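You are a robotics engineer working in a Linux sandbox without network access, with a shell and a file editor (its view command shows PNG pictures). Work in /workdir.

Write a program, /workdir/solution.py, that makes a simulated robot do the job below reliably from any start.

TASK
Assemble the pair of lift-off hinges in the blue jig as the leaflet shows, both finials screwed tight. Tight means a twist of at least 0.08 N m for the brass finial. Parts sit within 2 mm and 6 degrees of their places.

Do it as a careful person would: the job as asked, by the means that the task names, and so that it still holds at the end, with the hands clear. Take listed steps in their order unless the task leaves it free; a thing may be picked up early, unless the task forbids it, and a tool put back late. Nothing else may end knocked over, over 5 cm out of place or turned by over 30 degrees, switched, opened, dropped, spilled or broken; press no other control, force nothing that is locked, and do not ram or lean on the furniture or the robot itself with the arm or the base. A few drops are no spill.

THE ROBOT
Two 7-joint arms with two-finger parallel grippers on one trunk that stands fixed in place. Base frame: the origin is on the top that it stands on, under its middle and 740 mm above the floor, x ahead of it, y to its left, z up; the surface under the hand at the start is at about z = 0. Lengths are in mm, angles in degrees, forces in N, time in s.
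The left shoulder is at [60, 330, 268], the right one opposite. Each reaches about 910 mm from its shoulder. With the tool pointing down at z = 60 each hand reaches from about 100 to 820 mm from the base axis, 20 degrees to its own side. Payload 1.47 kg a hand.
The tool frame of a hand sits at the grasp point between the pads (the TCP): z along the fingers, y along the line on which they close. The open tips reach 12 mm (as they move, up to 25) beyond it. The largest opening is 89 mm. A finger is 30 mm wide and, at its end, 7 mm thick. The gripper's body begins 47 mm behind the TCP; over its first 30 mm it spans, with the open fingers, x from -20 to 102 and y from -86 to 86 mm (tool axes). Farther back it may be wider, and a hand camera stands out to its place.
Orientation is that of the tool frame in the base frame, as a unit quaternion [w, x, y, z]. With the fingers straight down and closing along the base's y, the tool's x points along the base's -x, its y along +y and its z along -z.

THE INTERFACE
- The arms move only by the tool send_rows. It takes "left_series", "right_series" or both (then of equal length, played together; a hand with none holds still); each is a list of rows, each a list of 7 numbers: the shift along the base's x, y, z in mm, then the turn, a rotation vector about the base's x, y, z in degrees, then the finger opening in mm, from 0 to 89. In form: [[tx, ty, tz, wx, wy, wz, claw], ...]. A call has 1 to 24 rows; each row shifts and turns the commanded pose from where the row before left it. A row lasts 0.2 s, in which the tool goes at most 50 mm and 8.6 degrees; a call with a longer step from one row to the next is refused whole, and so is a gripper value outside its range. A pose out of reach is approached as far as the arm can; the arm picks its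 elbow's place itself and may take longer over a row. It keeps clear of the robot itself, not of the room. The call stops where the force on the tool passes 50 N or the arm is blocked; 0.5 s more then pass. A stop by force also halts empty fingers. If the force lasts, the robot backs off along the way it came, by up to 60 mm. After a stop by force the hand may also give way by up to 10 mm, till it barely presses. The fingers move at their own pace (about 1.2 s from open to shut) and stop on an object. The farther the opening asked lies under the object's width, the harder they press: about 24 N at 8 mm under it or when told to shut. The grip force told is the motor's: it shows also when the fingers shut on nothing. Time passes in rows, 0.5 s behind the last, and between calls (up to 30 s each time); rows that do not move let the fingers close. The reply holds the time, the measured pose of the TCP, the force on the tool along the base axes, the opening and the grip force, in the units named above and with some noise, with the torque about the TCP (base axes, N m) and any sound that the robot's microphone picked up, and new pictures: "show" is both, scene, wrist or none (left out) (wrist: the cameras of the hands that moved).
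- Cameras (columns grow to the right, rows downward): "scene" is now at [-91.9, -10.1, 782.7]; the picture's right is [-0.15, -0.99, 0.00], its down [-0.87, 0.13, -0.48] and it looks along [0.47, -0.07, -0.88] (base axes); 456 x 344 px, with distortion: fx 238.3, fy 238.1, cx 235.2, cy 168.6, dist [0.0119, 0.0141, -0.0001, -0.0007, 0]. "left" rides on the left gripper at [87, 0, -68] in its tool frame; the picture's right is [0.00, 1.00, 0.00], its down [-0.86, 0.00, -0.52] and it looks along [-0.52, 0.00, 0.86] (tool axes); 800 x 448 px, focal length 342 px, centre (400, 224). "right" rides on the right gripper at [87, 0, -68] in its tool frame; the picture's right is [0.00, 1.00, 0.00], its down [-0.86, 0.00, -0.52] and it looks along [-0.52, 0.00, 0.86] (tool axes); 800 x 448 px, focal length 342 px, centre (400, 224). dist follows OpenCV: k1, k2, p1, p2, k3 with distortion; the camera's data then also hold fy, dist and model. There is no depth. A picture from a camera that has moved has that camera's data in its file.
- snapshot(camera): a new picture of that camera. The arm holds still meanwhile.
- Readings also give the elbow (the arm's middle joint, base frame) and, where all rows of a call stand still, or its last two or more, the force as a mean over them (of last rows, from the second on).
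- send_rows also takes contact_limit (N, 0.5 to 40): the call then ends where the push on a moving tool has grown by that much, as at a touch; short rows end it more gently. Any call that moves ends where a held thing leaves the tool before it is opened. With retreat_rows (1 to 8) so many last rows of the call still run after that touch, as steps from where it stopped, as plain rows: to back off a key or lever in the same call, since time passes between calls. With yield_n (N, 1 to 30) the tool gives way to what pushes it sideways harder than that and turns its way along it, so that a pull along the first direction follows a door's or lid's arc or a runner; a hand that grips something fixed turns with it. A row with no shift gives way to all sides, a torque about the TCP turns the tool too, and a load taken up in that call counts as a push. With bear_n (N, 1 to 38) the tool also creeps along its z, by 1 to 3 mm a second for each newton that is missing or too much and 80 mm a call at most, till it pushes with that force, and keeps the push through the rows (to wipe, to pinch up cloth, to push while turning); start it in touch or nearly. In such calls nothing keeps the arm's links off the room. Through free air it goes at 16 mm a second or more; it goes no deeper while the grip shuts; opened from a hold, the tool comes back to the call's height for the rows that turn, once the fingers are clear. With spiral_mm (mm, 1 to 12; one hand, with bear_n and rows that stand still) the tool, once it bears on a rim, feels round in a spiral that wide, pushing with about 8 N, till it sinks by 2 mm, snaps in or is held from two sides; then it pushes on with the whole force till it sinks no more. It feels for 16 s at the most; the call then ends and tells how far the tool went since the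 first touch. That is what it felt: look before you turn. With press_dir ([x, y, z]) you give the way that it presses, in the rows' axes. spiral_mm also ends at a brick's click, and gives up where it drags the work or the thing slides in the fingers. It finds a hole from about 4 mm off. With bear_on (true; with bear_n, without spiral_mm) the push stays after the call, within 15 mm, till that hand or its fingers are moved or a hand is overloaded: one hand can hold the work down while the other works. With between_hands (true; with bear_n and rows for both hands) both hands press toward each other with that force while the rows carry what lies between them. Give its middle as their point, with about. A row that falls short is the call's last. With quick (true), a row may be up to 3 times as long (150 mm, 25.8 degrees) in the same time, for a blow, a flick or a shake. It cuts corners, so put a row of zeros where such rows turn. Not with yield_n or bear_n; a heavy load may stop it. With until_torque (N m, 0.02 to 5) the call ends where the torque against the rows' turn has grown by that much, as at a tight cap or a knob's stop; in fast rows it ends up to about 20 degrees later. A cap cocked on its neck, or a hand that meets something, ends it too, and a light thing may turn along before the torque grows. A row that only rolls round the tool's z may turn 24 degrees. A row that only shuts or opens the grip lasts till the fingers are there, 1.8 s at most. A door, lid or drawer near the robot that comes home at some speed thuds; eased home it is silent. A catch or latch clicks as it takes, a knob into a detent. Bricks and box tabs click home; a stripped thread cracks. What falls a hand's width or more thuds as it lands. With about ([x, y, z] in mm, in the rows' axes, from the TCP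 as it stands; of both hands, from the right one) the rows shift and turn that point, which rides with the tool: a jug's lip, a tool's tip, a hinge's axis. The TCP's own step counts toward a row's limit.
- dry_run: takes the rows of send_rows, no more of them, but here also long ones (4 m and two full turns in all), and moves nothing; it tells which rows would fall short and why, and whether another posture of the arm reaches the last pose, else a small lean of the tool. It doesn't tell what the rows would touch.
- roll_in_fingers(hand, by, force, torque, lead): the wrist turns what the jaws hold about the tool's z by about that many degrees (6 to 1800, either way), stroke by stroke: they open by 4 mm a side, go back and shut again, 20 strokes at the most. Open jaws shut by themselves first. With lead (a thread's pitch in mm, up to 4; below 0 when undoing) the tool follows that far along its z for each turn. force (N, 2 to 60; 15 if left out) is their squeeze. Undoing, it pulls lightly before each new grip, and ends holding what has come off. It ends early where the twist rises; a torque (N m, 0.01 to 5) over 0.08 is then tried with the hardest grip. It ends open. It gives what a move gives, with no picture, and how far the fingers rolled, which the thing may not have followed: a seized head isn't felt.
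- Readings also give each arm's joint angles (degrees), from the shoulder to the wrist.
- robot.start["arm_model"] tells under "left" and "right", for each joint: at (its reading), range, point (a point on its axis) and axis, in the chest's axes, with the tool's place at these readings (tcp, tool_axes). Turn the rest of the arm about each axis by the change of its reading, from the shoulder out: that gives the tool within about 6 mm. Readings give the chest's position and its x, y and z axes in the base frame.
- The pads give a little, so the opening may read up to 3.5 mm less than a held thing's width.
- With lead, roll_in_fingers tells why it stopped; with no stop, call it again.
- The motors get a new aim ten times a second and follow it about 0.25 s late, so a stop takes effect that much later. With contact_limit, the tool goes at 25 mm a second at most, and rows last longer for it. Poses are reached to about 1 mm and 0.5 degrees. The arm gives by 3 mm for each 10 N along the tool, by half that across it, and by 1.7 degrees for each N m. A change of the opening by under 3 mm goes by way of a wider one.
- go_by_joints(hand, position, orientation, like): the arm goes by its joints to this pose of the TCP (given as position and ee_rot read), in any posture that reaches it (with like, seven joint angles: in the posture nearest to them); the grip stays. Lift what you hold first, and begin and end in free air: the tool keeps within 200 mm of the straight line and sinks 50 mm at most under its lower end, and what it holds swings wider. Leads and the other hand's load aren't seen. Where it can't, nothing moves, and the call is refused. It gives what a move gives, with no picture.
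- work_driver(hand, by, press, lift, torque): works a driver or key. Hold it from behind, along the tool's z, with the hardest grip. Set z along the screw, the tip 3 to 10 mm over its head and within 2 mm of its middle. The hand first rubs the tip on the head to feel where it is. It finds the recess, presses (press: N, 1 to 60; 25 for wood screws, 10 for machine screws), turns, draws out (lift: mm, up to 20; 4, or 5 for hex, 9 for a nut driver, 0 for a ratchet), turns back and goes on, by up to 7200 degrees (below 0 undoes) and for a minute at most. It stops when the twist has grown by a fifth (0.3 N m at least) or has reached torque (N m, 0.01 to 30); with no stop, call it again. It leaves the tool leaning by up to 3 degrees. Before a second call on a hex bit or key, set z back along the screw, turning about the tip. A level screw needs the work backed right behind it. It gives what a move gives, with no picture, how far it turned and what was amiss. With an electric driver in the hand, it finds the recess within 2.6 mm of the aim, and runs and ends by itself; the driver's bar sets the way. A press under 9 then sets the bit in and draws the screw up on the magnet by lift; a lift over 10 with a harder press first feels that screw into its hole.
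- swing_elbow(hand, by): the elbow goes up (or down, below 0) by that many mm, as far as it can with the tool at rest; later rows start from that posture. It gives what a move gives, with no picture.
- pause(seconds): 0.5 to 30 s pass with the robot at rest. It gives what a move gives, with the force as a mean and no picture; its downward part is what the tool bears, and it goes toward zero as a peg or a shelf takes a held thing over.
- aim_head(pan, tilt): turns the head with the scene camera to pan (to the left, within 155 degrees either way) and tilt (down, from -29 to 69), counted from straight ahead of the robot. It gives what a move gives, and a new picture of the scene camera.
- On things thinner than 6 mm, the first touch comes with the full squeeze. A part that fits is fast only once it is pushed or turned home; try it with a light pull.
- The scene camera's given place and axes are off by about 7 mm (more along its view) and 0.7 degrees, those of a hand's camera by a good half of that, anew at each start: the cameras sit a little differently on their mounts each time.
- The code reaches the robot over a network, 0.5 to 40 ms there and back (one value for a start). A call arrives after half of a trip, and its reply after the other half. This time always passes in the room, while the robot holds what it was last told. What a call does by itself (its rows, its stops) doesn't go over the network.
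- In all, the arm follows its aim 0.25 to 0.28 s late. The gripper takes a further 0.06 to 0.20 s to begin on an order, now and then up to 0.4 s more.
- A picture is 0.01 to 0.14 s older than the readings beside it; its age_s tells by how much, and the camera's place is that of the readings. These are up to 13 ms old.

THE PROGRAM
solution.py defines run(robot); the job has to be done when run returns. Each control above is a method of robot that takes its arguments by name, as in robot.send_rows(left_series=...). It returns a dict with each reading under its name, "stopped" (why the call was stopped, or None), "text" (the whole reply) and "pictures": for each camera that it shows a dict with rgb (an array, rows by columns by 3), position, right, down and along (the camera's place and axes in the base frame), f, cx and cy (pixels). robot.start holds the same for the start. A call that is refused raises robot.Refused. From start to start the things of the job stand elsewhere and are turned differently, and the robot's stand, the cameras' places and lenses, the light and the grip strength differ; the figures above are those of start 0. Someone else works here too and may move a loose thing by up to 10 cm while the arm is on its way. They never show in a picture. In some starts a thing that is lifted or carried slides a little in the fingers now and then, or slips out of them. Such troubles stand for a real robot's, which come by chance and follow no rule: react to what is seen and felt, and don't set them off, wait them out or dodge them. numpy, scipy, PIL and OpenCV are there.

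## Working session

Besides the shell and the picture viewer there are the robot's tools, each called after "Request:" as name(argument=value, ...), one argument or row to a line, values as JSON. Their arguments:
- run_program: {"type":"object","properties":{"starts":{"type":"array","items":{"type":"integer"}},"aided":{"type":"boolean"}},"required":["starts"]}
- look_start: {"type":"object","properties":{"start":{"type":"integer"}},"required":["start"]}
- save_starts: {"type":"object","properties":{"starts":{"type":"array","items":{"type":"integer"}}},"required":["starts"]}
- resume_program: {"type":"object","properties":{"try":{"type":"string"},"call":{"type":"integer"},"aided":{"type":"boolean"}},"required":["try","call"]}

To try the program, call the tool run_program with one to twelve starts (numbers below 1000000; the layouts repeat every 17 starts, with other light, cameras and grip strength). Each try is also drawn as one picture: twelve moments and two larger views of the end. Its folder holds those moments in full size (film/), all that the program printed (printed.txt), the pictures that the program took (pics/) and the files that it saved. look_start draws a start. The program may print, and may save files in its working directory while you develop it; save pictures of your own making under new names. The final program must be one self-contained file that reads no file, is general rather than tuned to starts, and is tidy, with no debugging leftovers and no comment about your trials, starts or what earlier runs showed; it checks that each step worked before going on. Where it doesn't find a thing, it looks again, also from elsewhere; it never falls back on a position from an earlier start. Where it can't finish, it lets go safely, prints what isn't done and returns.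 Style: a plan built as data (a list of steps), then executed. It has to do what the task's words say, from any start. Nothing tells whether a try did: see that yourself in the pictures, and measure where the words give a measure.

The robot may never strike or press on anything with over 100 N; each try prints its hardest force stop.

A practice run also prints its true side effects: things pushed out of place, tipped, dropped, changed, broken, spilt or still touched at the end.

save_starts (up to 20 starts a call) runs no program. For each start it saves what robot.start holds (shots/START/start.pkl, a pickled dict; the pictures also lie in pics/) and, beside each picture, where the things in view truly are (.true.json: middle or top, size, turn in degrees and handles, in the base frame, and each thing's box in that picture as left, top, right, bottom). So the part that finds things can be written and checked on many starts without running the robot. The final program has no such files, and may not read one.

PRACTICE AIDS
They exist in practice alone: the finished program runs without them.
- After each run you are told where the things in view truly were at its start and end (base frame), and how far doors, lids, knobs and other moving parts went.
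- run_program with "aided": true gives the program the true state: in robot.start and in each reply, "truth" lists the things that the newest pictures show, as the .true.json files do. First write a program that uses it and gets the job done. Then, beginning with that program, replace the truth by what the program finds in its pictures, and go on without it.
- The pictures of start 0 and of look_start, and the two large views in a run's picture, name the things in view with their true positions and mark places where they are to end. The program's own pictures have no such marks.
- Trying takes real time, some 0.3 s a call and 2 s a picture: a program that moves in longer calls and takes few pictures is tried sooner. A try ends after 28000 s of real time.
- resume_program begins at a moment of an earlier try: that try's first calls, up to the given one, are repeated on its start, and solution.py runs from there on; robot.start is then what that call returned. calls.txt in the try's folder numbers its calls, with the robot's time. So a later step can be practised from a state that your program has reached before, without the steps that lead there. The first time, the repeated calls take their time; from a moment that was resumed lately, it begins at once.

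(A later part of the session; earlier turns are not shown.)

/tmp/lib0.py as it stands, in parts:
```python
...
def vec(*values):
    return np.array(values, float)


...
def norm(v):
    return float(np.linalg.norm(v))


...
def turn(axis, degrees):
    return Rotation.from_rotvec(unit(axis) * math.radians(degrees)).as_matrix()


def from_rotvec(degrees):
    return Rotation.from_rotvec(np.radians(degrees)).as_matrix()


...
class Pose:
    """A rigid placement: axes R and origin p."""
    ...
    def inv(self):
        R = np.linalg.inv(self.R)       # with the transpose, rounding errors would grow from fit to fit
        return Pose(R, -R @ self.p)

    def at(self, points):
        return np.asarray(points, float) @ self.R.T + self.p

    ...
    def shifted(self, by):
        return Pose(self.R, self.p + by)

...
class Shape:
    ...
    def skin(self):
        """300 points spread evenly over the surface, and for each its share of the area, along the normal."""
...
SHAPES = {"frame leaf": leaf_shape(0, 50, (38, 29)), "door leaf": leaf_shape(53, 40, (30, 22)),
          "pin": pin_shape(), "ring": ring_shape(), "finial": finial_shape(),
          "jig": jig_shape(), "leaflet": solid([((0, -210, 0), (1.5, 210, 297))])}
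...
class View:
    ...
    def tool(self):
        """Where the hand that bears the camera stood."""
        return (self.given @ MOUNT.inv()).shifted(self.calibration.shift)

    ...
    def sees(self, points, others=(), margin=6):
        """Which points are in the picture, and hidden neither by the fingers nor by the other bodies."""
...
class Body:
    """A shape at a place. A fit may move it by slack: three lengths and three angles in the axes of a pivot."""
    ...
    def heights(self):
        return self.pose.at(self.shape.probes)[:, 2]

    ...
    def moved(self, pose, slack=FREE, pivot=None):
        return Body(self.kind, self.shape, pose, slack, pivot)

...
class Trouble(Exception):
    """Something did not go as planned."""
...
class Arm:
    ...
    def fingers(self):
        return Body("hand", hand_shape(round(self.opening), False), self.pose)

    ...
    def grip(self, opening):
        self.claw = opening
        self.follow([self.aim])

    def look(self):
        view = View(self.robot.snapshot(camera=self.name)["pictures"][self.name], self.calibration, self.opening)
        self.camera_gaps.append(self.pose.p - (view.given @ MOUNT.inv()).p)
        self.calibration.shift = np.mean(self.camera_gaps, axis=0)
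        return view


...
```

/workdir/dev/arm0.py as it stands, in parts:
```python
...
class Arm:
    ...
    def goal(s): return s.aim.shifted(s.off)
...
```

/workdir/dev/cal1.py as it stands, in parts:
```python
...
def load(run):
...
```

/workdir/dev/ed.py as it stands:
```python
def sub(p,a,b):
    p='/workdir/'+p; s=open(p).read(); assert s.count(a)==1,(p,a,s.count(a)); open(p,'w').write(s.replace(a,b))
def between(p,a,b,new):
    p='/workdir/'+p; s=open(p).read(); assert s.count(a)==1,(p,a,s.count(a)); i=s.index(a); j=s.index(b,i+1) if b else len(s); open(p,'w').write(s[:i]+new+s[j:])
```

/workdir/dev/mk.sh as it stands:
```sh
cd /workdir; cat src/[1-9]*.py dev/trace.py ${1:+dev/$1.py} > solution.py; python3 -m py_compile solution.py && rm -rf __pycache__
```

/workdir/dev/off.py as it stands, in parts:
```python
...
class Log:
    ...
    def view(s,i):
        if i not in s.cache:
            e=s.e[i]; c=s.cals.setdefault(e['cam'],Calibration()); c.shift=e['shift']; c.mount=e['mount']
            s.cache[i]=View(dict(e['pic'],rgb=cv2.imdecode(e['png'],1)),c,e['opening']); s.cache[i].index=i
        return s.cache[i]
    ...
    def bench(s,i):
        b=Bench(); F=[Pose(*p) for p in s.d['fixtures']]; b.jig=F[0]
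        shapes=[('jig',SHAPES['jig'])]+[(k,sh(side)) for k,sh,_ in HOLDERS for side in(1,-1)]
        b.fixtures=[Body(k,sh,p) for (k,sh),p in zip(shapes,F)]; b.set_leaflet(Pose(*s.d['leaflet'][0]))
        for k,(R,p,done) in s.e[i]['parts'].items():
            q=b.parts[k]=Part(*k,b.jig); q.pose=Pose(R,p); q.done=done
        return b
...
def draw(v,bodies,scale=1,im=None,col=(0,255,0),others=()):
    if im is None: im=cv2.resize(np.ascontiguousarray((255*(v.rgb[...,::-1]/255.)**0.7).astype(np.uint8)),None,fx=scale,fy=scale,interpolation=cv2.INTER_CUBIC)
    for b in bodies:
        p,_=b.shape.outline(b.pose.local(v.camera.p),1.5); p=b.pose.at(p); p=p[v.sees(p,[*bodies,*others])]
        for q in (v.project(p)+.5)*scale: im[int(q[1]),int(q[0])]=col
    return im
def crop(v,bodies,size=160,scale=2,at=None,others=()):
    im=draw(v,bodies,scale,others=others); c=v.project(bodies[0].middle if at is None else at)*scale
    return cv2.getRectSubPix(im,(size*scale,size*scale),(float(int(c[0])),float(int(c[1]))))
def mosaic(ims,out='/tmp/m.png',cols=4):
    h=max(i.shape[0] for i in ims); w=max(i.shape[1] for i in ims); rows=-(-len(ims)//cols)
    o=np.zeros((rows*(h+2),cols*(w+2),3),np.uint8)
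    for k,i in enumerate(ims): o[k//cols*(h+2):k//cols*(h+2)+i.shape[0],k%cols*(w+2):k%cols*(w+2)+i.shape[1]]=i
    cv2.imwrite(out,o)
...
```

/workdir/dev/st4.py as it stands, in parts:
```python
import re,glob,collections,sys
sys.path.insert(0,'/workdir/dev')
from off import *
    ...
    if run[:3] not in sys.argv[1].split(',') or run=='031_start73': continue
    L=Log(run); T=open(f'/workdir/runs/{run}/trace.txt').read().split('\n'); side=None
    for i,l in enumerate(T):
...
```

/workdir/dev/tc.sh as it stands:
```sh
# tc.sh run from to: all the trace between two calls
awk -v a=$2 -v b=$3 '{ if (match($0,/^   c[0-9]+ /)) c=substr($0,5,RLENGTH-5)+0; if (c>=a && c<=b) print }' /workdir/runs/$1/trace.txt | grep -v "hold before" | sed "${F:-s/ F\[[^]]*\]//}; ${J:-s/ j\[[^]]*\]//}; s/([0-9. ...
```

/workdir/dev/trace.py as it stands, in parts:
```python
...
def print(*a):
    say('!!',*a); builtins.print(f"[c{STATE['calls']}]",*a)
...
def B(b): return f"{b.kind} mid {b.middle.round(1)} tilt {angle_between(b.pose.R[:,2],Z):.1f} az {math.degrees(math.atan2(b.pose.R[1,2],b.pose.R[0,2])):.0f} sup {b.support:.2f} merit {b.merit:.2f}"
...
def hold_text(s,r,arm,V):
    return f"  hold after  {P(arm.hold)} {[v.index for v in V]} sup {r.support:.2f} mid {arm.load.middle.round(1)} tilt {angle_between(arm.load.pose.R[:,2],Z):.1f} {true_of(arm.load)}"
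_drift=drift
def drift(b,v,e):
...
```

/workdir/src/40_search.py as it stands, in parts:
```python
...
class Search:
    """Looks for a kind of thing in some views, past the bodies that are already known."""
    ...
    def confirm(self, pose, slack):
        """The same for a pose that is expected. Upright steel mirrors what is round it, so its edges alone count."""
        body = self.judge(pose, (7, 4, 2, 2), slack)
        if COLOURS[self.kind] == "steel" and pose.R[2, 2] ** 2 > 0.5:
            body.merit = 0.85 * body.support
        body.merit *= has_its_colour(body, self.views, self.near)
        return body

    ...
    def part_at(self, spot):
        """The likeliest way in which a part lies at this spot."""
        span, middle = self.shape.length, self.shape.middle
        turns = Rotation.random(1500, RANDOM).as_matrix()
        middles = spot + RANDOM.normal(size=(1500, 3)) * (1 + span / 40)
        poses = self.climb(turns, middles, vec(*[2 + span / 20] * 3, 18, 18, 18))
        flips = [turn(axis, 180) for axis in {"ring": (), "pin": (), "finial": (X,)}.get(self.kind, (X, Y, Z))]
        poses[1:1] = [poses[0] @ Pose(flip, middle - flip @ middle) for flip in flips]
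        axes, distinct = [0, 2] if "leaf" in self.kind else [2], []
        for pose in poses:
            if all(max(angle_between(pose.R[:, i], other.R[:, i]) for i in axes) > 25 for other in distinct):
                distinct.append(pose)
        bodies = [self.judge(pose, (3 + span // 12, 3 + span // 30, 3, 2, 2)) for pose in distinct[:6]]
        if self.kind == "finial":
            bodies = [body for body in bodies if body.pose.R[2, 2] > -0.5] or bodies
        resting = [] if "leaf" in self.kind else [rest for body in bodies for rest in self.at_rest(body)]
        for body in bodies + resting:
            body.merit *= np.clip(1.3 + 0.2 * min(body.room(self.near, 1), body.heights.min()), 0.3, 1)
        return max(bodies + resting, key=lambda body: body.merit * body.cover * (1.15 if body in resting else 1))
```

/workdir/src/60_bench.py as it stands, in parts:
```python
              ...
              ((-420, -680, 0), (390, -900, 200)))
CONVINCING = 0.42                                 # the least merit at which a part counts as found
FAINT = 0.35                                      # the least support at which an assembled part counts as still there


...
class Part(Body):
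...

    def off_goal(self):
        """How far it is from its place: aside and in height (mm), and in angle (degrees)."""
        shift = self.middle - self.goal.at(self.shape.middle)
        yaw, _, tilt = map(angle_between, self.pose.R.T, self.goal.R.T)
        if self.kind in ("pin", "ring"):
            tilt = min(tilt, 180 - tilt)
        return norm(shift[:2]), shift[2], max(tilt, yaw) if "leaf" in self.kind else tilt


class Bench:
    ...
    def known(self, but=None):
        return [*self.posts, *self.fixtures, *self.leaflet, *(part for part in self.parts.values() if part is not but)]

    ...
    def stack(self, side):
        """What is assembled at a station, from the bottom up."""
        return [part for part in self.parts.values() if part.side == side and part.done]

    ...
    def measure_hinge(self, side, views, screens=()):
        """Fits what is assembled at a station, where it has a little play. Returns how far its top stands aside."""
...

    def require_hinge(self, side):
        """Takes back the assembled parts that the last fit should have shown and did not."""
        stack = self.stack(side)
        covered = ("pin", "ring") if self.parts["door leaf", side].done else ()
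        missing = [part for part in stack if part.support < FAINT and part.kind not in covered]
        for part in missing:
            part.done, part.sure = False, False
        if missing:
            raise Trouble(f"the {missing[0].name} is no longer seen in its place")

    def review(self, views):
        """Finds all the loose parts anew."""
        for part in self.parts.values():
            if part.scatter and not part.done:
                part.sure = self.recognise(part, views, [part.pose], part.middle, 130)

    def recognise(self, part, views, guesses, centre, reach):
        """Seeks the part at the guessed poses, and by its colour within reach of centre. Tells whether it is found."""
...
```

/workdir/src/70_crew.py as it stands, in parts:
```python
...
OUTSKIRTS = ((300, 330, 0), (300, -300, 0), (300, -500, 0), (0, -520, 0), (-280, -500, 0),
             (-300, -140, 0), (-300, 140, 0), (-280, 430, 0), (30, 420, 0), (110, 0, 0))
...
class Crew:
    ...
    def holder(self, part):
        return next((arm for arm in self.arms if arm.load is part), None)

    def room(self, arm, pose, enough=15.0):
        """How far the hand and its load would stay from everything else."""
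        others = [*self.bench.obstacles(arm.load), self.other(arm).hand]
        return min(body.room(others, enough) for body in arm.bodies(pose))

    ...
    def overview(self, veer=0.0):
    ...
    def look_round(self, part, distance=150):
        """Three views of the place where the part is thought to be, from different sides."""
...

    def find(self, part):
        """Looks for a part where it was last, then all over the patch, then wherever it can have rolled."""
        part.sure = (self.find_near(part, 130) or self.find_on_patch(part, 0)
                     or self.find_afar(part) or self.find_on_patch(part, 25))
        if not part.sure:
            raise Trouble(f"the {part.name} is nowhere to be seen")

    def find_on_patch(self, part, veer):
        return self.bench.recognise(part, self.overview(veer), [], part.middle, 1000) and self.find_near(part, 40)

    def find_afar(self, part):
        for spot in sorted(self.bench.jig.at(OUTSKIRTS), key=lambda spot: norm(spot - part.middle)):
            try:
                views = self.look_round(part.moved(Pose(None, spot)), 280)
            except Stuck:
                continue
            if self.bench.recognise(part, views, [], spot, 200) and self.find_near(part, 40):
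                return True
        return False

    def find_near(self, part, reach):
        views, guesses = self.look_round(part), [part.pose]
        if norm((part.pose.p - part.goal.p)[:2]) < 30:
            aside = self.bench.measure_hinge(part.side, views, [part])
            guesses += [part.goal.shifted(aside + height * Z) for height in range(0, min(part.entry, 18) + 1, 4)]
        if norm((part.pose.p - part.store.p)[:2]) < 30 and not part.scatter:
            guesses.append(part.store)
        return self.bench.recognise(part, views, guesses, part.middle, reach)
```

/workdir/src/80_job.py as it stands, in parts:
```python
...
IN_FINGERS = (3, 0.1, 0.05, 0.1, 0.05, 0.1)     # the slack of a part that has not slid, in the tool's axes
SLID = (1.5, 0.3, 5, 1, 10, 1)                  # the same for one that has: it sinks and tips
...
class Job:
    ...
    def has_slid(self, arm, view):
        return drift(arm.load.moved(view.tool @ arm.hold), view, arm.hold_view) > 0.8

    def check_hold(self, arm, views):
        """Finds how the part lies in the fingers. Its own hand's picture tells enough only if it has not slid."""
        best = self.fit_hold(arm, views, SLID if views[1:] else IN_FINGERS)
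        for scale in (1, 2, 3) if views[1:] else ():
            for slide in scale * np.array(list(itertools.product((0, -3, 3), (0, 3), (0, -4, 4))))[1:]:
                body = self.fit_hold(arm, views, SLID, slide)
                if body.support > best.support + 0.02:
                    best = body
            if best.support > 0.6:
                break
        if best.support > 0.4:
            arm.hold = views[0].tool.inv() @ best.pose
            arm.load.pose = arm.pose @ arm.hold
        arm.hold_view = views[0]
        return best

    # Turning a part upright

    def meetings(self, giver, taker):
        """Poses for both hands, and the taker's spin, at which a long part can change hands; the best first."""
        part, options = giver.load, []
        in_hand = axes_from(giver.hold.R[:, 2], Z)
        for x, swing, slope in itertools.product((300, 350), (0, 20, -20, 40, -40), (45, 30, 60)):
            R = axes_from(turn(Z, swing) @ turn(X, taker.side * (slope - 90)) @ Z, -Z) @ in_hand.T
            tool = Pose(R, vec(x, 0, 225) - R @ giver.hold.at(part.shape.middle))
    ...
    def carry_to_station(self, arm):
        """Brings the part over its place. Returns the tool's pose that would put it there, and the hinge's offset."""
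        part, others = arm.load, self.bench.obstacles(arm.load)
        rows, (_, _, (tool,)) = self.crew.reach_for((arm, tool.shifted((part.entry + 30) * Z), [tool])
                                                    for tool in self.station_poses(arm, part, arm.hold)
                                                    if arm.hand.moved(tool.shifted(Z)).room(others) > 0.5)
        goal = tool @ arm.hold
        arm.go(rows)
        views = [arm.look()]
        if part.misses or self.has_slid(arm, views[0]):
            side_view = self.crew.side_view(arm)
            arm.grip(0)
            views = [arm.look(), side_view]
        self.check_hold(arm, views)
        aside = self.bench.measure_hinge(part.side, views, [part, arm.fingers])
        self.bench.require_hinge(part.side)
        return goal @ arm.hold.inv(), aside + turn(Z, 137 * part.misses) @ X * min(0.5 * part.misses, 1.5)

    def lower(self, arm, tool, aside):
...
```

```bash
cd /workdir; cp -r src /tmp/src_032; python3 - <<'E'
import sys; sys.path.insert(0,'/workdir/dev')
from ed import *
# 2: a part must rest on something
sub('src/40_search.py','''            body.merit *= np.clip(1.3 + 0.2 * min(body.room(self.near, 1), body.heights.min()), 0.3, 1)
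''','''            gap = min(body.room(self.near, 12), body.heights.min())     # a part neither sinks in nor floats
            body.merit *= np.interp(gap, (-5, -1.5, 4, 12), (0.3, 1, 1, 0.3))
''')
# 4: doubts about the hinge
sub('src/60_bench.py','''CONVINCING = 0.42                                 # the least merit at which a part counts as found
FAINT = 0.35                                      # the least support at which an assembled part counts as still there
''','''CONVINCING = 0.42                                 # the least merit at which a part counts as found
FAINT, PLAIN = 0.38, 0.48                         # the supports at which an assembled part may be, and is, still there
''')
between('src/60_bench.py','    def require_hinge(self, side):','    def review(','''    def unseen(self, side, least):
        """The assembled parts that the last fit should have shown, and found less support for than this."""
        covered = ("pin", "ring") if self.parts["door leaf", side].done else ()
        return [part for part in self.stack(side) if part.support < least and part.kind not in covered]

    def require_hinge(self, side):
        """Takes back the assembled parts that are not seen any more."""
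        missing = self.unseen(side, FAINT)
        for part in missing:
            part.done, part.sure = False, False
        if missing:
            raise Trouble(f"the {missing[0].name} is no longer seen in its place")

''')
sub('src/80_job.py','''        views = [arm.look()]
        if part.misses or self.has_slid(arm, views[0]):
            side_view = self.crew.side_view(arm)
            arm.grip(0)
            views = [arm.look(), side_view]
        self.check_hold(arm, views)
        aside = self.bench.measure_hinge(part.side, views, [part, arm.fingers])
        self.bench.require_hinge(part.side)
''','''        views = [arm.look()]
        self.bench.measure_hinge(part.side, views, [part, arm.fingers])
        if part.misses or self.has_slid(arm, views[0]) or self.bench.unseen(part.side, PLAIN):
            side_view = self.crew.side_view(arm)
            arm.grip(0)
            views = [arm.look(), side_view]
        self.check_hold(arm, views)
        aside = self.bench.measure_hinge(part.side, views, [part, arm.fingers])
        self.bench.require_hinge(part.side)
''')
# 5: a pin seen from its end
between('src/80_job.py','    def check_hold(self, arm, views):','    # Turning a part upright','''    def check_hold(self, arm, views):
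        """Finds how the part lies in the fingers. Its own hand's picture tells enough only if it has not slid."""
        arm.hold_view = views[0]
        if arm.load.kind == "pin" and not views[1:]:    # seen from its end, it is known better from how it was taken
            return
        best = self.fit_hold(arm, views, SLID if views[1:] else IN_FINGERS)
        for scale in (1, 2, 3) if views[1:] else ():
            for slide in scale * np.array(list(itertools.product((0, -3, 3), (0, 3), (0, -4, 4))))[1:]:
                body = self.fit_hold(arm, views, SLID, slide)
                if body.support > best.support + 0.02:
                    best = body
            if best.support > 0.6:
                break
        if best.support > 0.4:
            arm.hold = views[0].tool.inv() @ best.pose
            arm.load.pose = arm.pose @ arm.hold

''')
# 1 and 3
between('src/70_crew.py','    def find(self, part):',None,'''    def find(self, part):
        """Looks for a part where it was last, then all over the patch, then wherever it can have rolled."""
        last = part.pose
        part.sure = (self.find_near(part, 130) or self.find_on_patch(part, 0)
                     or self.find_afar(part) or self.find_on_patch(part, 25))
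        if not part.sure:
            part.pose = last
            raise Trouble(f"the {part.name} is nowhere to be seen")

    def find_on_patch(self, part, veer):
        return self.bench.recognise(part, self.overview(veer), [], part.middle, 1000) and self.find_near(part, 40)

    def find_afar(self, part):
        for spot in sorted(self.bench.jig.at(OUTSKIRTS), key=lambda spot: norm(spot - part.middle)):
            with contextlib.suppress(Stuck):
                views = self.look_round(part.moved(Pose(None, spot)), 280)
                if self.bench.recognise(part, views, [], spot, 200) and self.find_near(part, 40):
                    return True
        return False

    def find_near(self, part, reach):
        try:
            views, guesses = self.look_round(part), [part.pose]
        except Stuck:
            return False
        if norm((part.pose.p - part.goal.p)[:2]) < 30:
            aside = self.bench.measure_hinge(part.side, views, [part])
            guesses += [part.goal.shifted(aside + height * Z) for height in range(0, min(part.entry, 18) + 1, 4)]
        if norm((part.pose.p - part.store.p)[:2]) < 30 and not part.scatter:
            guesses += part.ways_in_store()
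        return self.bench.recognise(part, views, guesses, part.middle, reach)
''')
sub('src/60_bench.py','''    def off_goal(self):''','''    def ways_in_store(self):
        """Its poses in its holder. A pin that has fallen back into its hole may lean there, to any side."""
        hole = Pose(None, (0, 0, 8))
        leans = [turn(turn(Z, bearing) @ X, 8) for bearing in range(0, 360, 20)] if self.kind == "pin" else []
        return [self.store] + [self.store @ hole @ Pose(lean) @ hole.inv() for lean in leans]

    def off_goal(self):''')
sub('dev/trace.py','''sup {r.support:.2f} mid''','''sup {STATE.pop('sup',0):.2f} mid''')
sub('dev/trace.py','''_drift=drift''','''_fit_hold=Job.fit_hold
def fit_hold(s,*a,**k):
    b=_fit_hold(s,*a,**k); STATE['sup']=max(STATE.get('sup',0),b.support); return b
Job.fit_hold=fit_hold
_drift=drift''')
E
python3 dev/lint.py; cat > /tmp/t1.py <<'E'
import sys; sys.path.insert(0,'/workdir/dev')
from off import *
L=Log('032_start73'); V=L.views(27,28,29); b=L.bench(29); p=b.parts['pin',1]
t=time.time()
for pose in p.ways_in_store():
    body=Search('pin',V,b.known(p),pose.at(p.shape.middle)).confirm(pose,(1,1,1,.5,.5,1)); print(B(body))
print(b.recognise(p,V,[p.pose]+p.ways_in_store(),p.middle,130),B(p),time.time()-t)
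mosaic([crop(v,[p],200,2,others=b.fixtures) for v in V],cols=3)
p.pose=L.bench(29).parts['pin',1].pose
print(b.recognise(p,V,[p.pose],p.middle,130),B(p))
E
python3 /tmp/t1.py
```

```text
unused ['run']
undefined set()
pin mid [243.3 124.9  46.2] tilt 0.1 az -27 sup 0.14 merit 0.12
pin mid [244.9 122.6  46.6] tilt 8.0 az -91 sup 0.18 merit 0.15
pin mid [245.9 122.3  46.8] tilt 7.5 az -68 sup 0.25 merit 0.21
pin mid [246.4 122.1  45.1] tilt 8.2 az -54 sup 0.22 merit 0.19
pin mid [248.  122.3  45.9] tilt 8.2 az -31 sup 0.16 merit 0.13
pin mid [248.5 124.6  45.7] tilt 8.0 az -11 sup 0.12 merit 0.10
pin mid [248.3 125.9  45.8] tilt 8.0 az 10 sup 0.11 merit 0.09
pin mid [247.4 126.8  45.7] tilt 7.9 az 31 sup 0.12 merit 0.10
pin mid [246.6 128.4  46. ] tilt 8.1 az 48 sup 0.12 merit 0.10
pin mid [244.8 129.3  46. ] tilt 8.0 az 72 sup 0.19 merit 0.16
pin mid [243.9 128.4  46.1] tilt 7.9 az 91 sup 0.31 merit 0.26
pin mid [244.  128.5  45.8] tilt 7.4 az 106 sup 0.28 merit 0.24
pin mid [242.8 127.2  45. ] tilt 7.8 az 130 sup 0.22 merit 0.19
pin mid [241.  125.4  45.6] tilt 8.1 az 152 sup 0.23 merit 0.19
pin mid [240.4 125.1  46. ] tilt 8.5 az 168 sup 0.23 merit 0.20
pin mid [241.2 123.5  46.3] tilt 7.7 az -155 sup 0.61 merit 0.52
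pin mid [241.1 123.7  46.3] tilt 7.8 az -150 sup 0.65 merit 0.55
pin mid [241.4 123.6  45.5] tilt 8.0 az -134 sup 0.34 merit 0.29
pin mid [242.9 122.9  46. ] tilt 8.1 az -108 sup 0.22 merit 0.18
True pin mid [241.1 123.7  46.3] tilt 7.8 az -150 sup 0.00 merit 0.00 19.00582194328308
False pin mid [243.7 126.8  10. ] tilt 0.1 az -64 sup 0.00 merit 0.00
```

View /tmp/m.png

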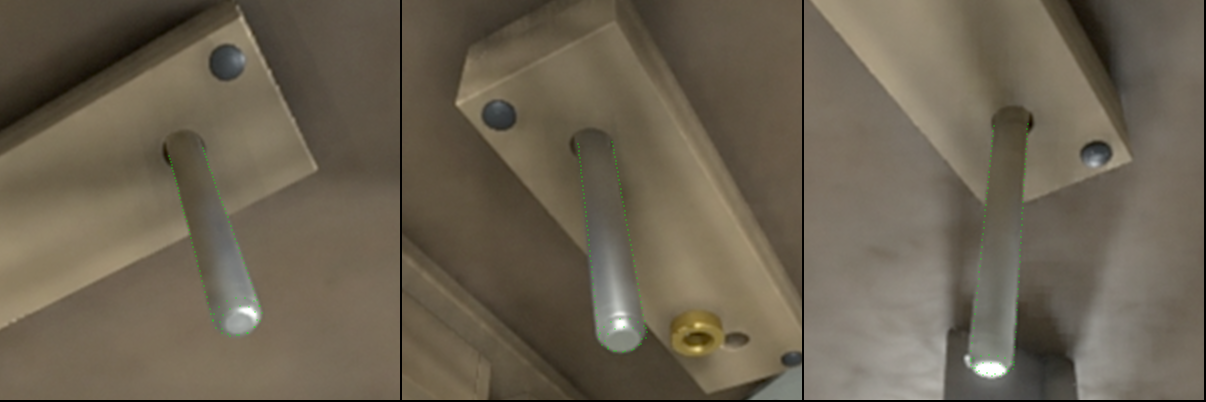

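```bash
cd /workdir; grep -H "^!!" runs/02[5-9]*/trace.txt runs/03[01]*/trace.txt | sed 's/runs\///; s/\/trace.txt//' | cut -c1-120 | awk '{k=$0} k!=p{print} {p=k}' | head -90
```

```text
027_start10:!! make_room: no arm finds a way there
027_start10:!! make_room: the fingers did not shut on the right door leaf as they should
027_start10:!! seat: the right ring has slipped out of the right hand
027_start10:!! seat: the right door leaf has slipped out of the right hand
027_start10:!! seat: the part does not come free
027_start10:!! screw: no arm finds a way there
027_start13:!! make_room: the right door leaf has slipped out of the right hand
027_start2:!! make_room: the right finial has slipped out of the right hand
027_start2:!! make_room: no arm finds a way there
027_start2:!! screw: the right finial has slipped out of the right hand
027_start2:!! check: the right finial is off its place
028_start35:!! make_room: the right finial has slipped out of the right hand
028_start35:!! make_room: the right finial is nowhere to be seen
028_start35:!! Not done: make_room right finial, make_room left door leaf, make_room right door leaf, seat left frame le
028_start38:!! seat: the fingers did not shut on the left ring as they should
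028_start38:!! screw: the left finial is not where it was
028_start39:!! seat: no arm finds a way there
028_start39:!! screw: the left finial is not where it was
028_start39:!! screw: the left finial is not tight
028_start39:!! screw: the right finial has slipped out of the right hand
028_start39:!! screw: the right finial has slipped out of the left hand
028_start40:!! seat: the left frame leaf does not enter
028_start40:!! seat: the right frame leaf does not enter
028_start40:!! seat: the right frame leaf is not in its place
028_start40:!! seat: the right frame leaf does not enter
028_start40:!! Not done: seat right frame leaf, seat left pin, seat right pin, seat left ring, seat right ring, seat lef
028_start41:!! make_room: no arm finds a way there
028_start41:!! seat: the left frame leaf does not enter
028_start41:!! seat: no arm finds a way there
028_start41:!! Not done: seat left door leaf, seat right door leaf, screw left finial, screw right finial, check left fi
028_start42:!! make_room: no arm finds a way there
028_start42:!! make_room: stopped in row 1 (right hand): the held thing left the tool; the commanded pose is now the mea
028_start43:!! make_room: the fingers did not shut on the left door leaf as they should
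028_start43:!! make_room: the fingers did not shut on the right door leaf as they should
028_start45:!! seat: no arm finds a way there
028_start48:!! screw: the right finial is not where it was
029_start35:!! seat: the right pin has slipped out of the right hand
029_start35:!! screw: no arm finds a way there
029_start40:!! make_room: the left door leaf has slipped out of the left hand
029_start40:!! seat: the left frame leaf does not enter
029_start40:!! seat: the left hand met something on its way
029_start40:!! seat: the left frame leaf has slipped out of the left hand
029_start40:!! seat: the right hand met something on its way
029_start40:!! Not done: seat right frame leaf, seat left pin, seat right pin, seat left ring, seat right ring, seat lef
029_start41:!! seat: the right ring has slipped out of the right hand
029_start41:!! seat: the right ring does not enter
029_start41:!! seat: no arm finds a way there
029_start41:!! Not done: seat right ring, seat left door leaf, seat right door leaf, screw left finial, screw right fini
029_start41:!! leave: stopped in row 19 (right hand): the force on the tool passed its limit at 50 N (the readings are f
029_start41:!! leave: stopped in row 19 (right hand): the force on the tool passed its limit at 57 N (the readings are f
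029_start53:!! make_room: no arm finds a way there
029_start53:!! seat: the left frame leaf has slipped out of the left hand
029_start55:!! seat: the left hand met something on its way
029_start55:!! seat: no arm finds a way there
029_start55:!! Not done: seat left frame leaf, seat right frame leaf, seat left pin, seat right pin, seat left ring, sea
029_start55:!! leave: no arm finds a way there
029_start56:!! seat: no arm finds a way there
029_start57:!! seat: the left frame leaf does not enter
029_start57:!! Not done: seat left frame leaf, seat right frame leaf, seat left pin, seat right pin, seat left ring, sea
029_start58:!! make_room: the right finial has slipped out of the right hand
029_start58:!! seat: the left frame leaf does not enter
029_start58:!! Not done: seat left frame leaf, seat right frame leaf, seat left pin, seat right pin, seat left ring, sea
029_start59:!! make_room: the part does not come free
029_start59:!! screw: the left finial has slipped out of the left hand
029_start59:!! screw: the left finial is not tight
029_start59:!! screw: the right finial has slipped out of the right hand
030_start41:!! screw: the right finial has slipped out of the right hand
030_start55:!! seat: no arm finds a way there
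030_start55:!! seat: it found no way there; nothing moved
030_start57:!! screw: the left finial has slipped out of the right hand
030_start58:!! screw: the right finial has slipped out of the right hand
030_start58:!! screw: row 9 steps farther than a row can; nothing moved
030_start58:!! Not done: screw right finial, check left finial, check right finial
030_start58:!! leave: row 9 steps farther than a row can; nothing moved
030_start60:!! make_room: the left door leaf has slipped out of the right hand
030_start60:!! make_room: the right door leaf has slipped out of the right hand
030_start60:!! seat: the left door leaf does not enter
030_start60:!! seat: the right door leaf has slipped out of the left hand
030_start61:!! make_room: the fingers did not shut on the right door leaf as they should
030_start61:!! seat: the right door leaf has slipped out of the right hand
030_start62:!! seat: no arm finds a way there
030_start63:!! seat: the left ring does not enter
030_start64:!! seat: the left frame leaf has slipped out of the left hand
030_start64:!! seat: the right pin does not enter
030_start66:!! seat: the right door leaf has slipped out of the right hand
030_start67:!! make_room: the right door leaf has slipped out of the right hand
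030_start67:!! screw: the left finial is not where it was
030_start67:!! screw: no arm finds a way there
030_start67:!! screw: the left finial has slipped out of the left hand
031_start69:!! screw: no arm finds a way there
```

```bash
cd /workdir; python3 - <<'E'
import sys; sys.path.insert(0,'/workdir/dev')
from ed import *
between('src/60_bench.py','    def ways_in_store(self):','    def off_goal(self):','''    def ways_in_store(self):
        """Its poses in its holder. A pin that has fallen back into its hole may lean there, to any side."""
        hole = Pose(None, (0, 0, 8))
        leans = itertools.product((4, 8), range(0, 360, 20)) if self.kind == "pin" else ()
        return [self.store] + [self.store @ hole @ Pose(turn(turn(Z, bearing) @ X, lean)) @ hole.inv()
                               for lean, bearing in leans]

''')
E
python3 dev/lint.py; sh dev/mk.sh x3; tail -3 solution.py
```

```text
unused ['run']
undefined set()
        s.crew.park(arm)
    _seat(s,part)
Job.seat=seat
```

Request:
run_program(
  starts=[73,76],
)

```text
start 73: the program ran to its end; ended at 4447 s after 2988 calls; force stops 0; side effects: none; picture: runs/033_start73/film.png
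truly, at the start (base frame, mm): frame leaf middle [350.0, 169.0, 58.0], turned 90.0 degrees; steel pivot pin middle [245.0, 125.0, 46.0], turned -90.0 degrees; door leaf middle [215.0, 285.0, 5.0], turned -58.0 degrees; frame leaf middle [350.0, -309.0, 58.0], turned -90.0 degrees; steel pivot pin middle [245.0, -265.0, 46.0], turned -90.0 degrees; brass bearing ring middle [252.0, -345.0, 27.0], turned -107.0 degrees; door leaf middle [177.0, -425.0, 5.0], turned 137.0 degrees; brass finial middle [270.0, -65.0, 13.0], turned 163.0 degrees; brass finial middle [401.0, -329.0, 13.0], turned 118.0 degrees; leaflet middle [527.0, -65.0, 133.0], turned -99.0 degrees; guide pillar middle [185.0, -770.0, 54.0], turned -90.0 degrees; guide pillar middle [185.0, -830.0, 54.0], turned -90.0 degrees; hole punch middle [135.0, -770.0, 29.0], turned -90.0 degrees; hole punch middle [135.0, -820.0, 29.0], turned -90.0 degrees; black thumb screw middle [83.0, -785.0, 28.0], turned -90.0 degrees; hole punch middle [135.0, -870.0, 29.0], turned -90.0 degrees
truly, at the end (base frame, mm): frame leaf middle [180.0, 4.0, 50.0], turned 120.0 degrees; steel pivot pin middle [149.0, -45.0, 4.0], turned -53.0 degrees; brass bearing ring middle [252.0, 201.0, 27.0], turned -98.0 degrees; door leaf middle [215.0, 285.0, 5.0], turned -58.0 degrees; frame leaf middle [330.0, -157.0, 60.0], turned -90.0 degrees; steel pivot pin middle [245.0, -265.0, 46.0], turned -90.0 degrees; door leaf middle [177.0, -425.0, 5.0], turned 137.0 degrees; brass finial middle [270.0, -65.0, 13.0], turned 163.0 degrees; brass finial middle [401.0, -329.0, 13.0], turned 118.0 degrees; grooved roller middle [310.0, 460.0, 9.0], turned -90.0 degrees; grooved roller middle [242.0, 495.0, 9.0], turned -90.0 degrees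; grooved roller middle [310.0, 530.0, 9.0], turned -90.0 degrees; black bridge plate middle [400.0, 520.0, 21.0], turned -90.0 degrees; grooved roller middle [242.0, 565.0, 9.0], turned -90.0 degrees; grooved roller middle [310.0, 600.0, 9.0], turned -90.0 degrees; guide pillar middle [185.0, -770.0, 54.0], turned -90.0 degrees
[c141] seat: the left frame leaf is no longer seen in its place
[c346] seat: the left frame leaf is nowhere to be seen
[c599] seat: the left frame leaf is nowhere to be seen
[c799] seat: the left frame leaf is nowhere to be seen
[c998] seat: the left frame leaf is nowhere to be seen
[c1249] seat: the left frame leaf is nowhere to be seen
[c1460] seat: the left frame leaf is nowhere to be seen
[c1671] seat: the left frame leaf is nowhere to be seen
[c1913] seat: the left frame leaf is nowhere to be seen
[c2113] seat: the left frame leaf is nowhere to be seen
[c2322] seat: the left frame leaf is nowhere to be seen
[c2575] seat: the left frame leaf is nowhere to be seen
[c2786] seat: the left frame leaf is nowhere to be seen
[c2986] seat: the left frame leaf is nowhere to be seen
[c2988] Not done: seat left frame leaf, seat left pin, seat right pin, seat left ring, seat right ring, seat left door leaf, seat right door leaf, screw left finial, screw right finial, check left finial, check right finial
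calls 2988 pictures 840 real 2943 cpu 598

start 76: the program ran to its end; ended at 4536 s after 3053 calls; force stops 0; side effects: none; picture: runs/033_start76/film.png
truly, at the start (base frame, mm): frame leaf middle [350.0, 169.0, 58.0], turned 90.0 degrees; door leaf middle [168.0, 94.0, 5.0], turned 142.0 degrees; frame leaf middle [350.0, -309.0, 58.0], turned -90.0 degrees; steel pivot pin middle [245.0, -265.0, 46.0], turned -90.0 degrees; door leaf middle [433.0, -415.0, 5.0], turned -25.0 degrees; brass finial middle [443.0, 287.0, 13.0], turned -77.0 degrees; brass finial middle [444.0, -338.0, 8.0], turned 113.0 degrees; leaflet middle [535.0, -105.0, 133.0], turned -95.0 degrees; grooved roller middle [310.0, 460.0, 9.0], turned -90.0 degrees; black bridge plate middle [400.0, 520.0, 21.0], turned -90.0 degrees
truly, at the end (base frame, mm): frame leaf middle [204.0, -19.0, 50.0], turned 120.0 degrees; brass bearing ring middle [243.0, 200.0, 27.0], turned -98.0 degrees; door leaf middle [168.0, 94.0, 5.0], turned 142.0 degrees; frame leaf middle [330.0, -157.0, 60.0], turned -90.0 degrees; steel pivot pin middle [245.0, -265.0, 46.0], turned -90.0 degrees; door leaf middle [433.0, -415.0, 5.0], turned -25.0 degrees; brass finial middle [443.0, 287.0, 13.0], turned -77.0 degrees; brass finial middle [204.0, -146.0, 8.0], turned 173.0 degrees; grooved roller middle [310.0, 460.0, 9.0], turned -90.0 degrees; grooved roller middle [242.0, 495.0, 9.0], turned -90.0 degrees; grooved roller middle [310.0, 530.0, 9.0], turned -90.0 degrees; black bridge plate middle [400.0, 520.0, 21.0], turned -90.0 degrees; grooved roller middle [242.0, 565.0, 9.0], turned -90.0 degrees; grooved roller middle [310.0, 600.0, 9.0], turned -90.0 degrees; guide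 pillar middle [185.0, -770.0, 54.0], turned -90.0 degrees; hole punch middle [135.0, -770.0, 29.0], turned -90.0 degrees
[c51] make_room: the right hand met something on its way
[c185] seat: the left frame leaf is no longer seen in its place
[c395] seat: the left frame leaf is nowhere to be seen
[c640] seat: the left frame leaf is nowhere to be seen
[c843] seat: the left frame leaf is nowhere to be seen
[c1047] seat: the left frame leaf is nowhere to be seen
[c1294] seat: the left frame leaf is nowhere to be seen
[c1498] seat: the left frame leaf is nowhere to be seen
[c1703] seat: the left frame leaf is nowhere to be seen
[c1948] seat: the left frame leaf is nowhere to be seen
[c2151] seat: the left frame leaf is nowhere to be seen
[c2382] seat: the left frame leaf is nowhere to be seen
[c2629] seat: the left frame leaf is nowhere to be seen
[c2850] seat: the left frame leaf is nowhere to be seen
[c3051] seat: the left frame leaf is nowhere to be seen
[c3053] Not done: seat left frame leaf, seat left pin, seat right pin, seat left ring, seat right ring, seat left door leaf, seat right door leaf, screw left finial, screw right finial, check left finial, check right finial
calls 3053 pictures 836 real 3062 cpu 699
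```

```bash
cd /workdir; F='s/xx//' sh dev/tc.sh 033_start76 42 56; cat > /tmp/t2.py <<'E'
import sys; sys.path.insert(0,'/workdir/dev')
from off import *
L=Log('033_start76')
T=[i for i,e in enumerate(L.e) if 190<e['call']<260]; print(T)
mid=vec(204,-19,50); ims=[]
for i in T:
    v=L.view(i)
    if v.sees(mid[None])[0] and len(ims)<8: ims.append(crop(v,[],220,1,at=mid)); print(i,end=' ')
mosaic(ims)
E
python3 /tmp/t2.py
```

```text
c42 r n8 p[ 264. -122.3 260.1] y215 l15 e[-1.3 -0.5 0.1] F[0.6, -0.4, 0.4] w88.8 
c43 view 11
c45 r n9 p[ 294.9 -329.9 191.3] y255 l20 e[-3.5 0. 1.3] F[-0.2, -0.2, -1.3] w88.8 
c46 view 12
jig [330. -70.2 0. ] r[ 0. -0. 0.] [0.81, 0.79, 0.73, 0.87, 0.8] [ 0.29 -3.89 2.97 -0.33 -0.36 -0.26] [-1.16 -4.54 -3.91 -0.23 0.37 -0.41] 
leaflet [443.8 -15.9 11.1] r[ 2.7 29.4 -3.6] 
judge [3, 6, 2, 4, 1] frame leaf mid [350. 169. 58.3] tilt 0.3 az 66 sup 0.75 merit 0.66 moved [-0. 0.2 0.3]
recognise True frame leaf mid [350. 169. 58.3] tilt 0.3 az 66 
judge [9, 12, 8, 10, 7] frame leaf mid [ 350.2 -309.3 58.1] tilt 0.3 az -105 sup 0.82 merit 0.48 moved [ 0.2 -0. 0.1]
recognise True frame leaf mid [ 350.2 -309.3 58.1] tilt 0.3 az -105 
judge [3, 2, 6, 4, 5] pin mid [245.1 124.9 45.8] tilt 0.1 az 169 sup 0.78 merit 0.46 moved [ 0.1 0.2 -0.2]
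recognise True pin mid [245.1 124.9 45.8] tilt 0.1 az 169 
judge [9, 8, 12, 11, 10] pin mid [ 245.1 -265.1 45. ] tilt 0.1 az 57 sup 0.83 merit 0.42 moved [ 0. 0.1 -1. ]
recognise True pin mid [ 245.1 -265.1 45. ] tilt 0.1 az 57 
spot [244. 200. 27.] [3, 6, 2, 1, 4] ring mid [243.3 199.5 26.9] tilt 0.0 az -159 sup 0.84 merit 0.81
recognise True ring mid [243.3 199.5 26.9] tilt 0.0 az -159 
recognise False ring mid [ 245. -310.3 27. ] tilt 0.0 az -129 
spot [181. 104. 16.] [2, 3, 6, 5, 4] door leaf mid [168.1 93.8 5.8] tilt 89.9 az 52 sup 0.77 merit 0.76
spot [ 433. -413. 18.] [9, 12, 8, 10, 7] door leaf mid [ 433.4 -414.8 6. ] tilt 89.7 az -115 sup 0.78 merit 0.72
recognise True door leaf mid [168.1 93.8 5.8] tilt 89.9 az 52 
spot [ 433. -413. 18.] [9, 12, 8, 10, 7] door leaf mid [ 433.4 -414.8 6. ] tilt 89.7 az -115 sup 0.78 merit 0.72
recognise True door leaf mid [ 433.4 -414.8 6. ] tilt 89.7 az -115 
spot [ 443. -338. 12.] [9, 12, 8, 10, 7] finial mid [ 444.6 -337.8 8.3] tilt 90.0 az 23 sup 0.80 merit 0.77
spot [443. 286. 15.] [6, 3, 1, 2] finial mid [443. 287.1 13.3] tilt 0.0 az -174 sup 0.78 merit 0.75
recognise True finial mid [ 444.6 -337.8 8.3] tilt 90.0 az 23 
spot [443. 286. 15.] [6, 3, 1, 2] finial mid [443. 287.1 13.3] tilt 0.0 az -172 sup 0.78 merit 0.75
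recognise True finial mid [443. 287.1 13.3] tilt 0.0 az -172 
=== make_room ['left finial'] #0 c46 real 57
=== make_room ['right finial'] #0 c46 real 58
- take
c48 r n1 p[ 295. -329.5 191.3] y255 l20 e[-3.4 0.4 1.3] F[-0.3, 0.1, 0.1] w28.8 
c49 r n18 p[ 443.7 -340.1 70. ] y157 l0 e[-0.9 -2.3 -1. ] F[-0.3, 0.5, 0.8] w28.8 
approach right use 3 cost 1.3 open 28 stroke None room 6.4 
c50 view 13
judge [13] finial mid [ 444.7 -337.8 8.3] tilt 90.0 az 22 sup 0.87 merit 0.82 moved [0. 0.1 0. ]
c51 r n6 p[ 442.5 -338.9 58.5] y158 l0 e[-2.2 -1.1 14.5] F[-0.7, -0.4, 0] w28.8 7 TOUCH 
!! make_room: the right hand met something on its way
=== make_room ['right finial'] #1 c51 real 89
- find right finial
c52 r n4 p[ 442.4 -337.5 154.2] y158 l0 e[-0.1 1.4 1.4] F[-0.1, 0.3, -0.2] w28.8 
c53 r n1 p[ 442.5 -337.7 154.1] y158 l0 e[0. 1.2 1.3] F[-0.2, 0.5, -0.4] w88.4 
c55 r n6 p[ 424.4 -337.1 101.7] y180 l1 e[-0.1 0.7 1.7] F[0.4, -1.1, -0.8] w88.4 
c56 view 14
[38, 39, 40, 41, 42, 43, 44, 45, 46, 47, 48, 49, 50, 51, 52, 53, 54, 55, 56]
39 40 43 44 45 50 51 53 
```

View /tmp/m.png

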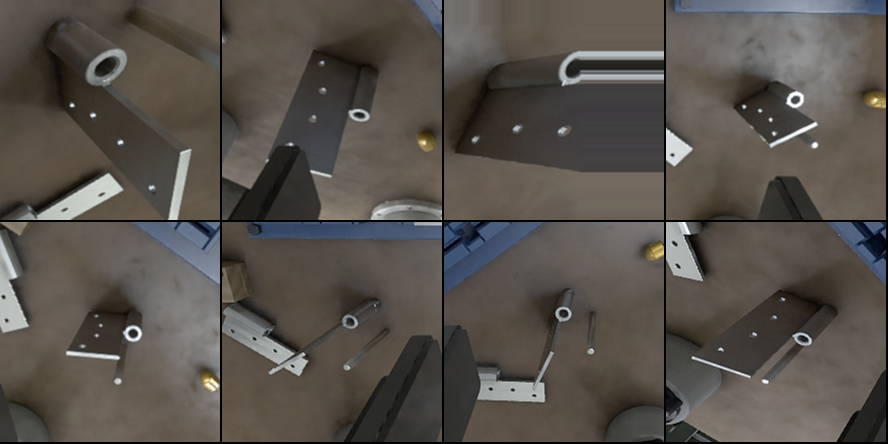

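```bash
cd /workdir; ls runs/033_start76 shots | tr '\n' ' '; cat > dev/lf.py <<'E'
import sys,json; sys.path.insert(0,'/workdir/dev')
from off import *
TR={}
for s in range(17):
    for f in glob.glob(f'/workdir/shots/{s}/pics/*.true.json')+glob.glob(f'/workdir/shots/{s}/*.true.json'):
        d=json.load(open(f)); d=d if isinstance(d,list) else d.get('things',d)
        for t in d:
            if 'leaflet' in t['name']: TR[s]=t
if __name__=='__main__':
    print(TR[0],len(TR))
    for run in sorted(os.listdir('/workdir/runs')):
        if run[:3]<'029' or not os.path.exists(f'/workdir/runs/{run}/trace.txt'): continue
        l=[x for x in open(f'/workdir/runs/{run}/trace.txt') if x.startswith('  leaflet')]
        if not l: continue
        import re
        m=re.search(r'\[(.*?)\] r\[(.*?)\]',l[0]); pose=Pose(from_rotvec(np.array(m[2].split(),float)),np.array(m[1].split(),float))
        t=TR.get(int(run.split('start')[1])%17)
        if t: print(run,(pose.at(SHAPES['leaflet'].middle)-t['centre']).round(),end=' | ')
E
python3 dev/lf.py
```

```text
runs/033_start76: calls.txt film film.png log.pkl pics printed.txt solution.py trace.txt  shots: 0 1 10 11 12 13 14 15 16 17 18 19 2 20 21 22 23 24 25 26 27 28 29 3 30 31 32 33 34 35 36 4 5 6 7 8 9 {'name': 'leaflet', 'centre': [590.0, -154.0, 133.0], 'size': [420.0, 193.0, 265.0], 'yaw': -95.0, 'tilt': 0, 'foot_top_z': [0.0, 265.0], 'box': [0, 156, 346, 448]} 17
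029_start35 [-22.  -2.   1.] | 029_start40 [-21.  57.   8.] | 029_start41 [-23.  -4.   2.] | 029_start51 [-25.   3.   5.] | 029_start52 [-22.  -2.   1.] | 029_start53 [-24.   4.   3.] | 029_start54 [-22.  -2.   1.] | 029_start55 [-23.  -2.   1.] | 029_start56 [-23.   3.   3.] | 029_start57 [-24.  -3.   4.] | 029_start58 [-23.  -4.   1.] | 029_start59 [-23.   1.   2.] | 030_start41 [-23.  -4.   2.] | 030_start55 [-23.  -0.   1.] | 030_start57 [-22.   3.   0.] | 030_start58 [-23.  -4.   1.] | 030_start60 [-25.   1.   5.] | 030_start61 [-23.   0.   1.] | 030_start62 [-22.   1.   2.] | 030_start63 [-22.  -3.   1.] | 030_start64 [-25.   2.   5.] | 030_start65 [-39.  15.   3.] | 030_start66 [-23.   1.   1.] | 030_start67 [-23.   0.   1.] | 031_start68 [-24.   2.   4.] | 031_start69 [-22.  -2.   1.] | 031_start70 [-24.   5.   4.] | 031_start71 [-23.  -2.   0.] | 031_start72 [-24.   1.   3.] | 031_start73 [-23.   4.   3.] | 031_start74 [-23.   3.   3.] | 031_start75 [-24.  -4.   2.] | 031_start76 [-17.  77.   3.] | 031_start77 [-21.   3.   5.] | 031_start78 [-23.  -0.   2.] | 031_start79 [-22.   1.   1.] | 032_start69 [-22.  -2.   2.] | 032_start73 [-23.   4.   2.] | 033_start73 [-23.   4.   3.] | 033_start76 [-18.  80.   7.] | 
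```

```bash
cd /workdir; cat > /tmp/t3.py <<'E'
import sys; sys.path.insert(0,'/workdir/dev')
from off import *
L=Log('033_start76'); b=L.bench(13); V=L.views(*range(13))
sheet=Body('leaflet',SHAPES['leaflet'],b.leaflet[0].pose)
S=Search('leaflet',V,b.posts); ims=[]
for v,m in zip(S.views,S.maps):
    if v.sees(sheet.pose.at(sheet.shape.skin[0])).mean()>0.1:
        im=draw(v,[sheet],1); im=cv2.dilate(im,np.ones((2,2))); mm=cv2.cvtColor(((m.astype(np.float32)+1)*127).astype(np.uint8),cv2.COLOR_GRAY2BGR)
        ims+=[cv2.resize(x,(400,224),interpolation=cv2.INTER_AREA) for x in (im,mm)]; print(v.index,end=' ')
mosaic(ims)
E
python3 /tmp/t3.py
```

```text
0 1 2 5 6 8 10 11 
```

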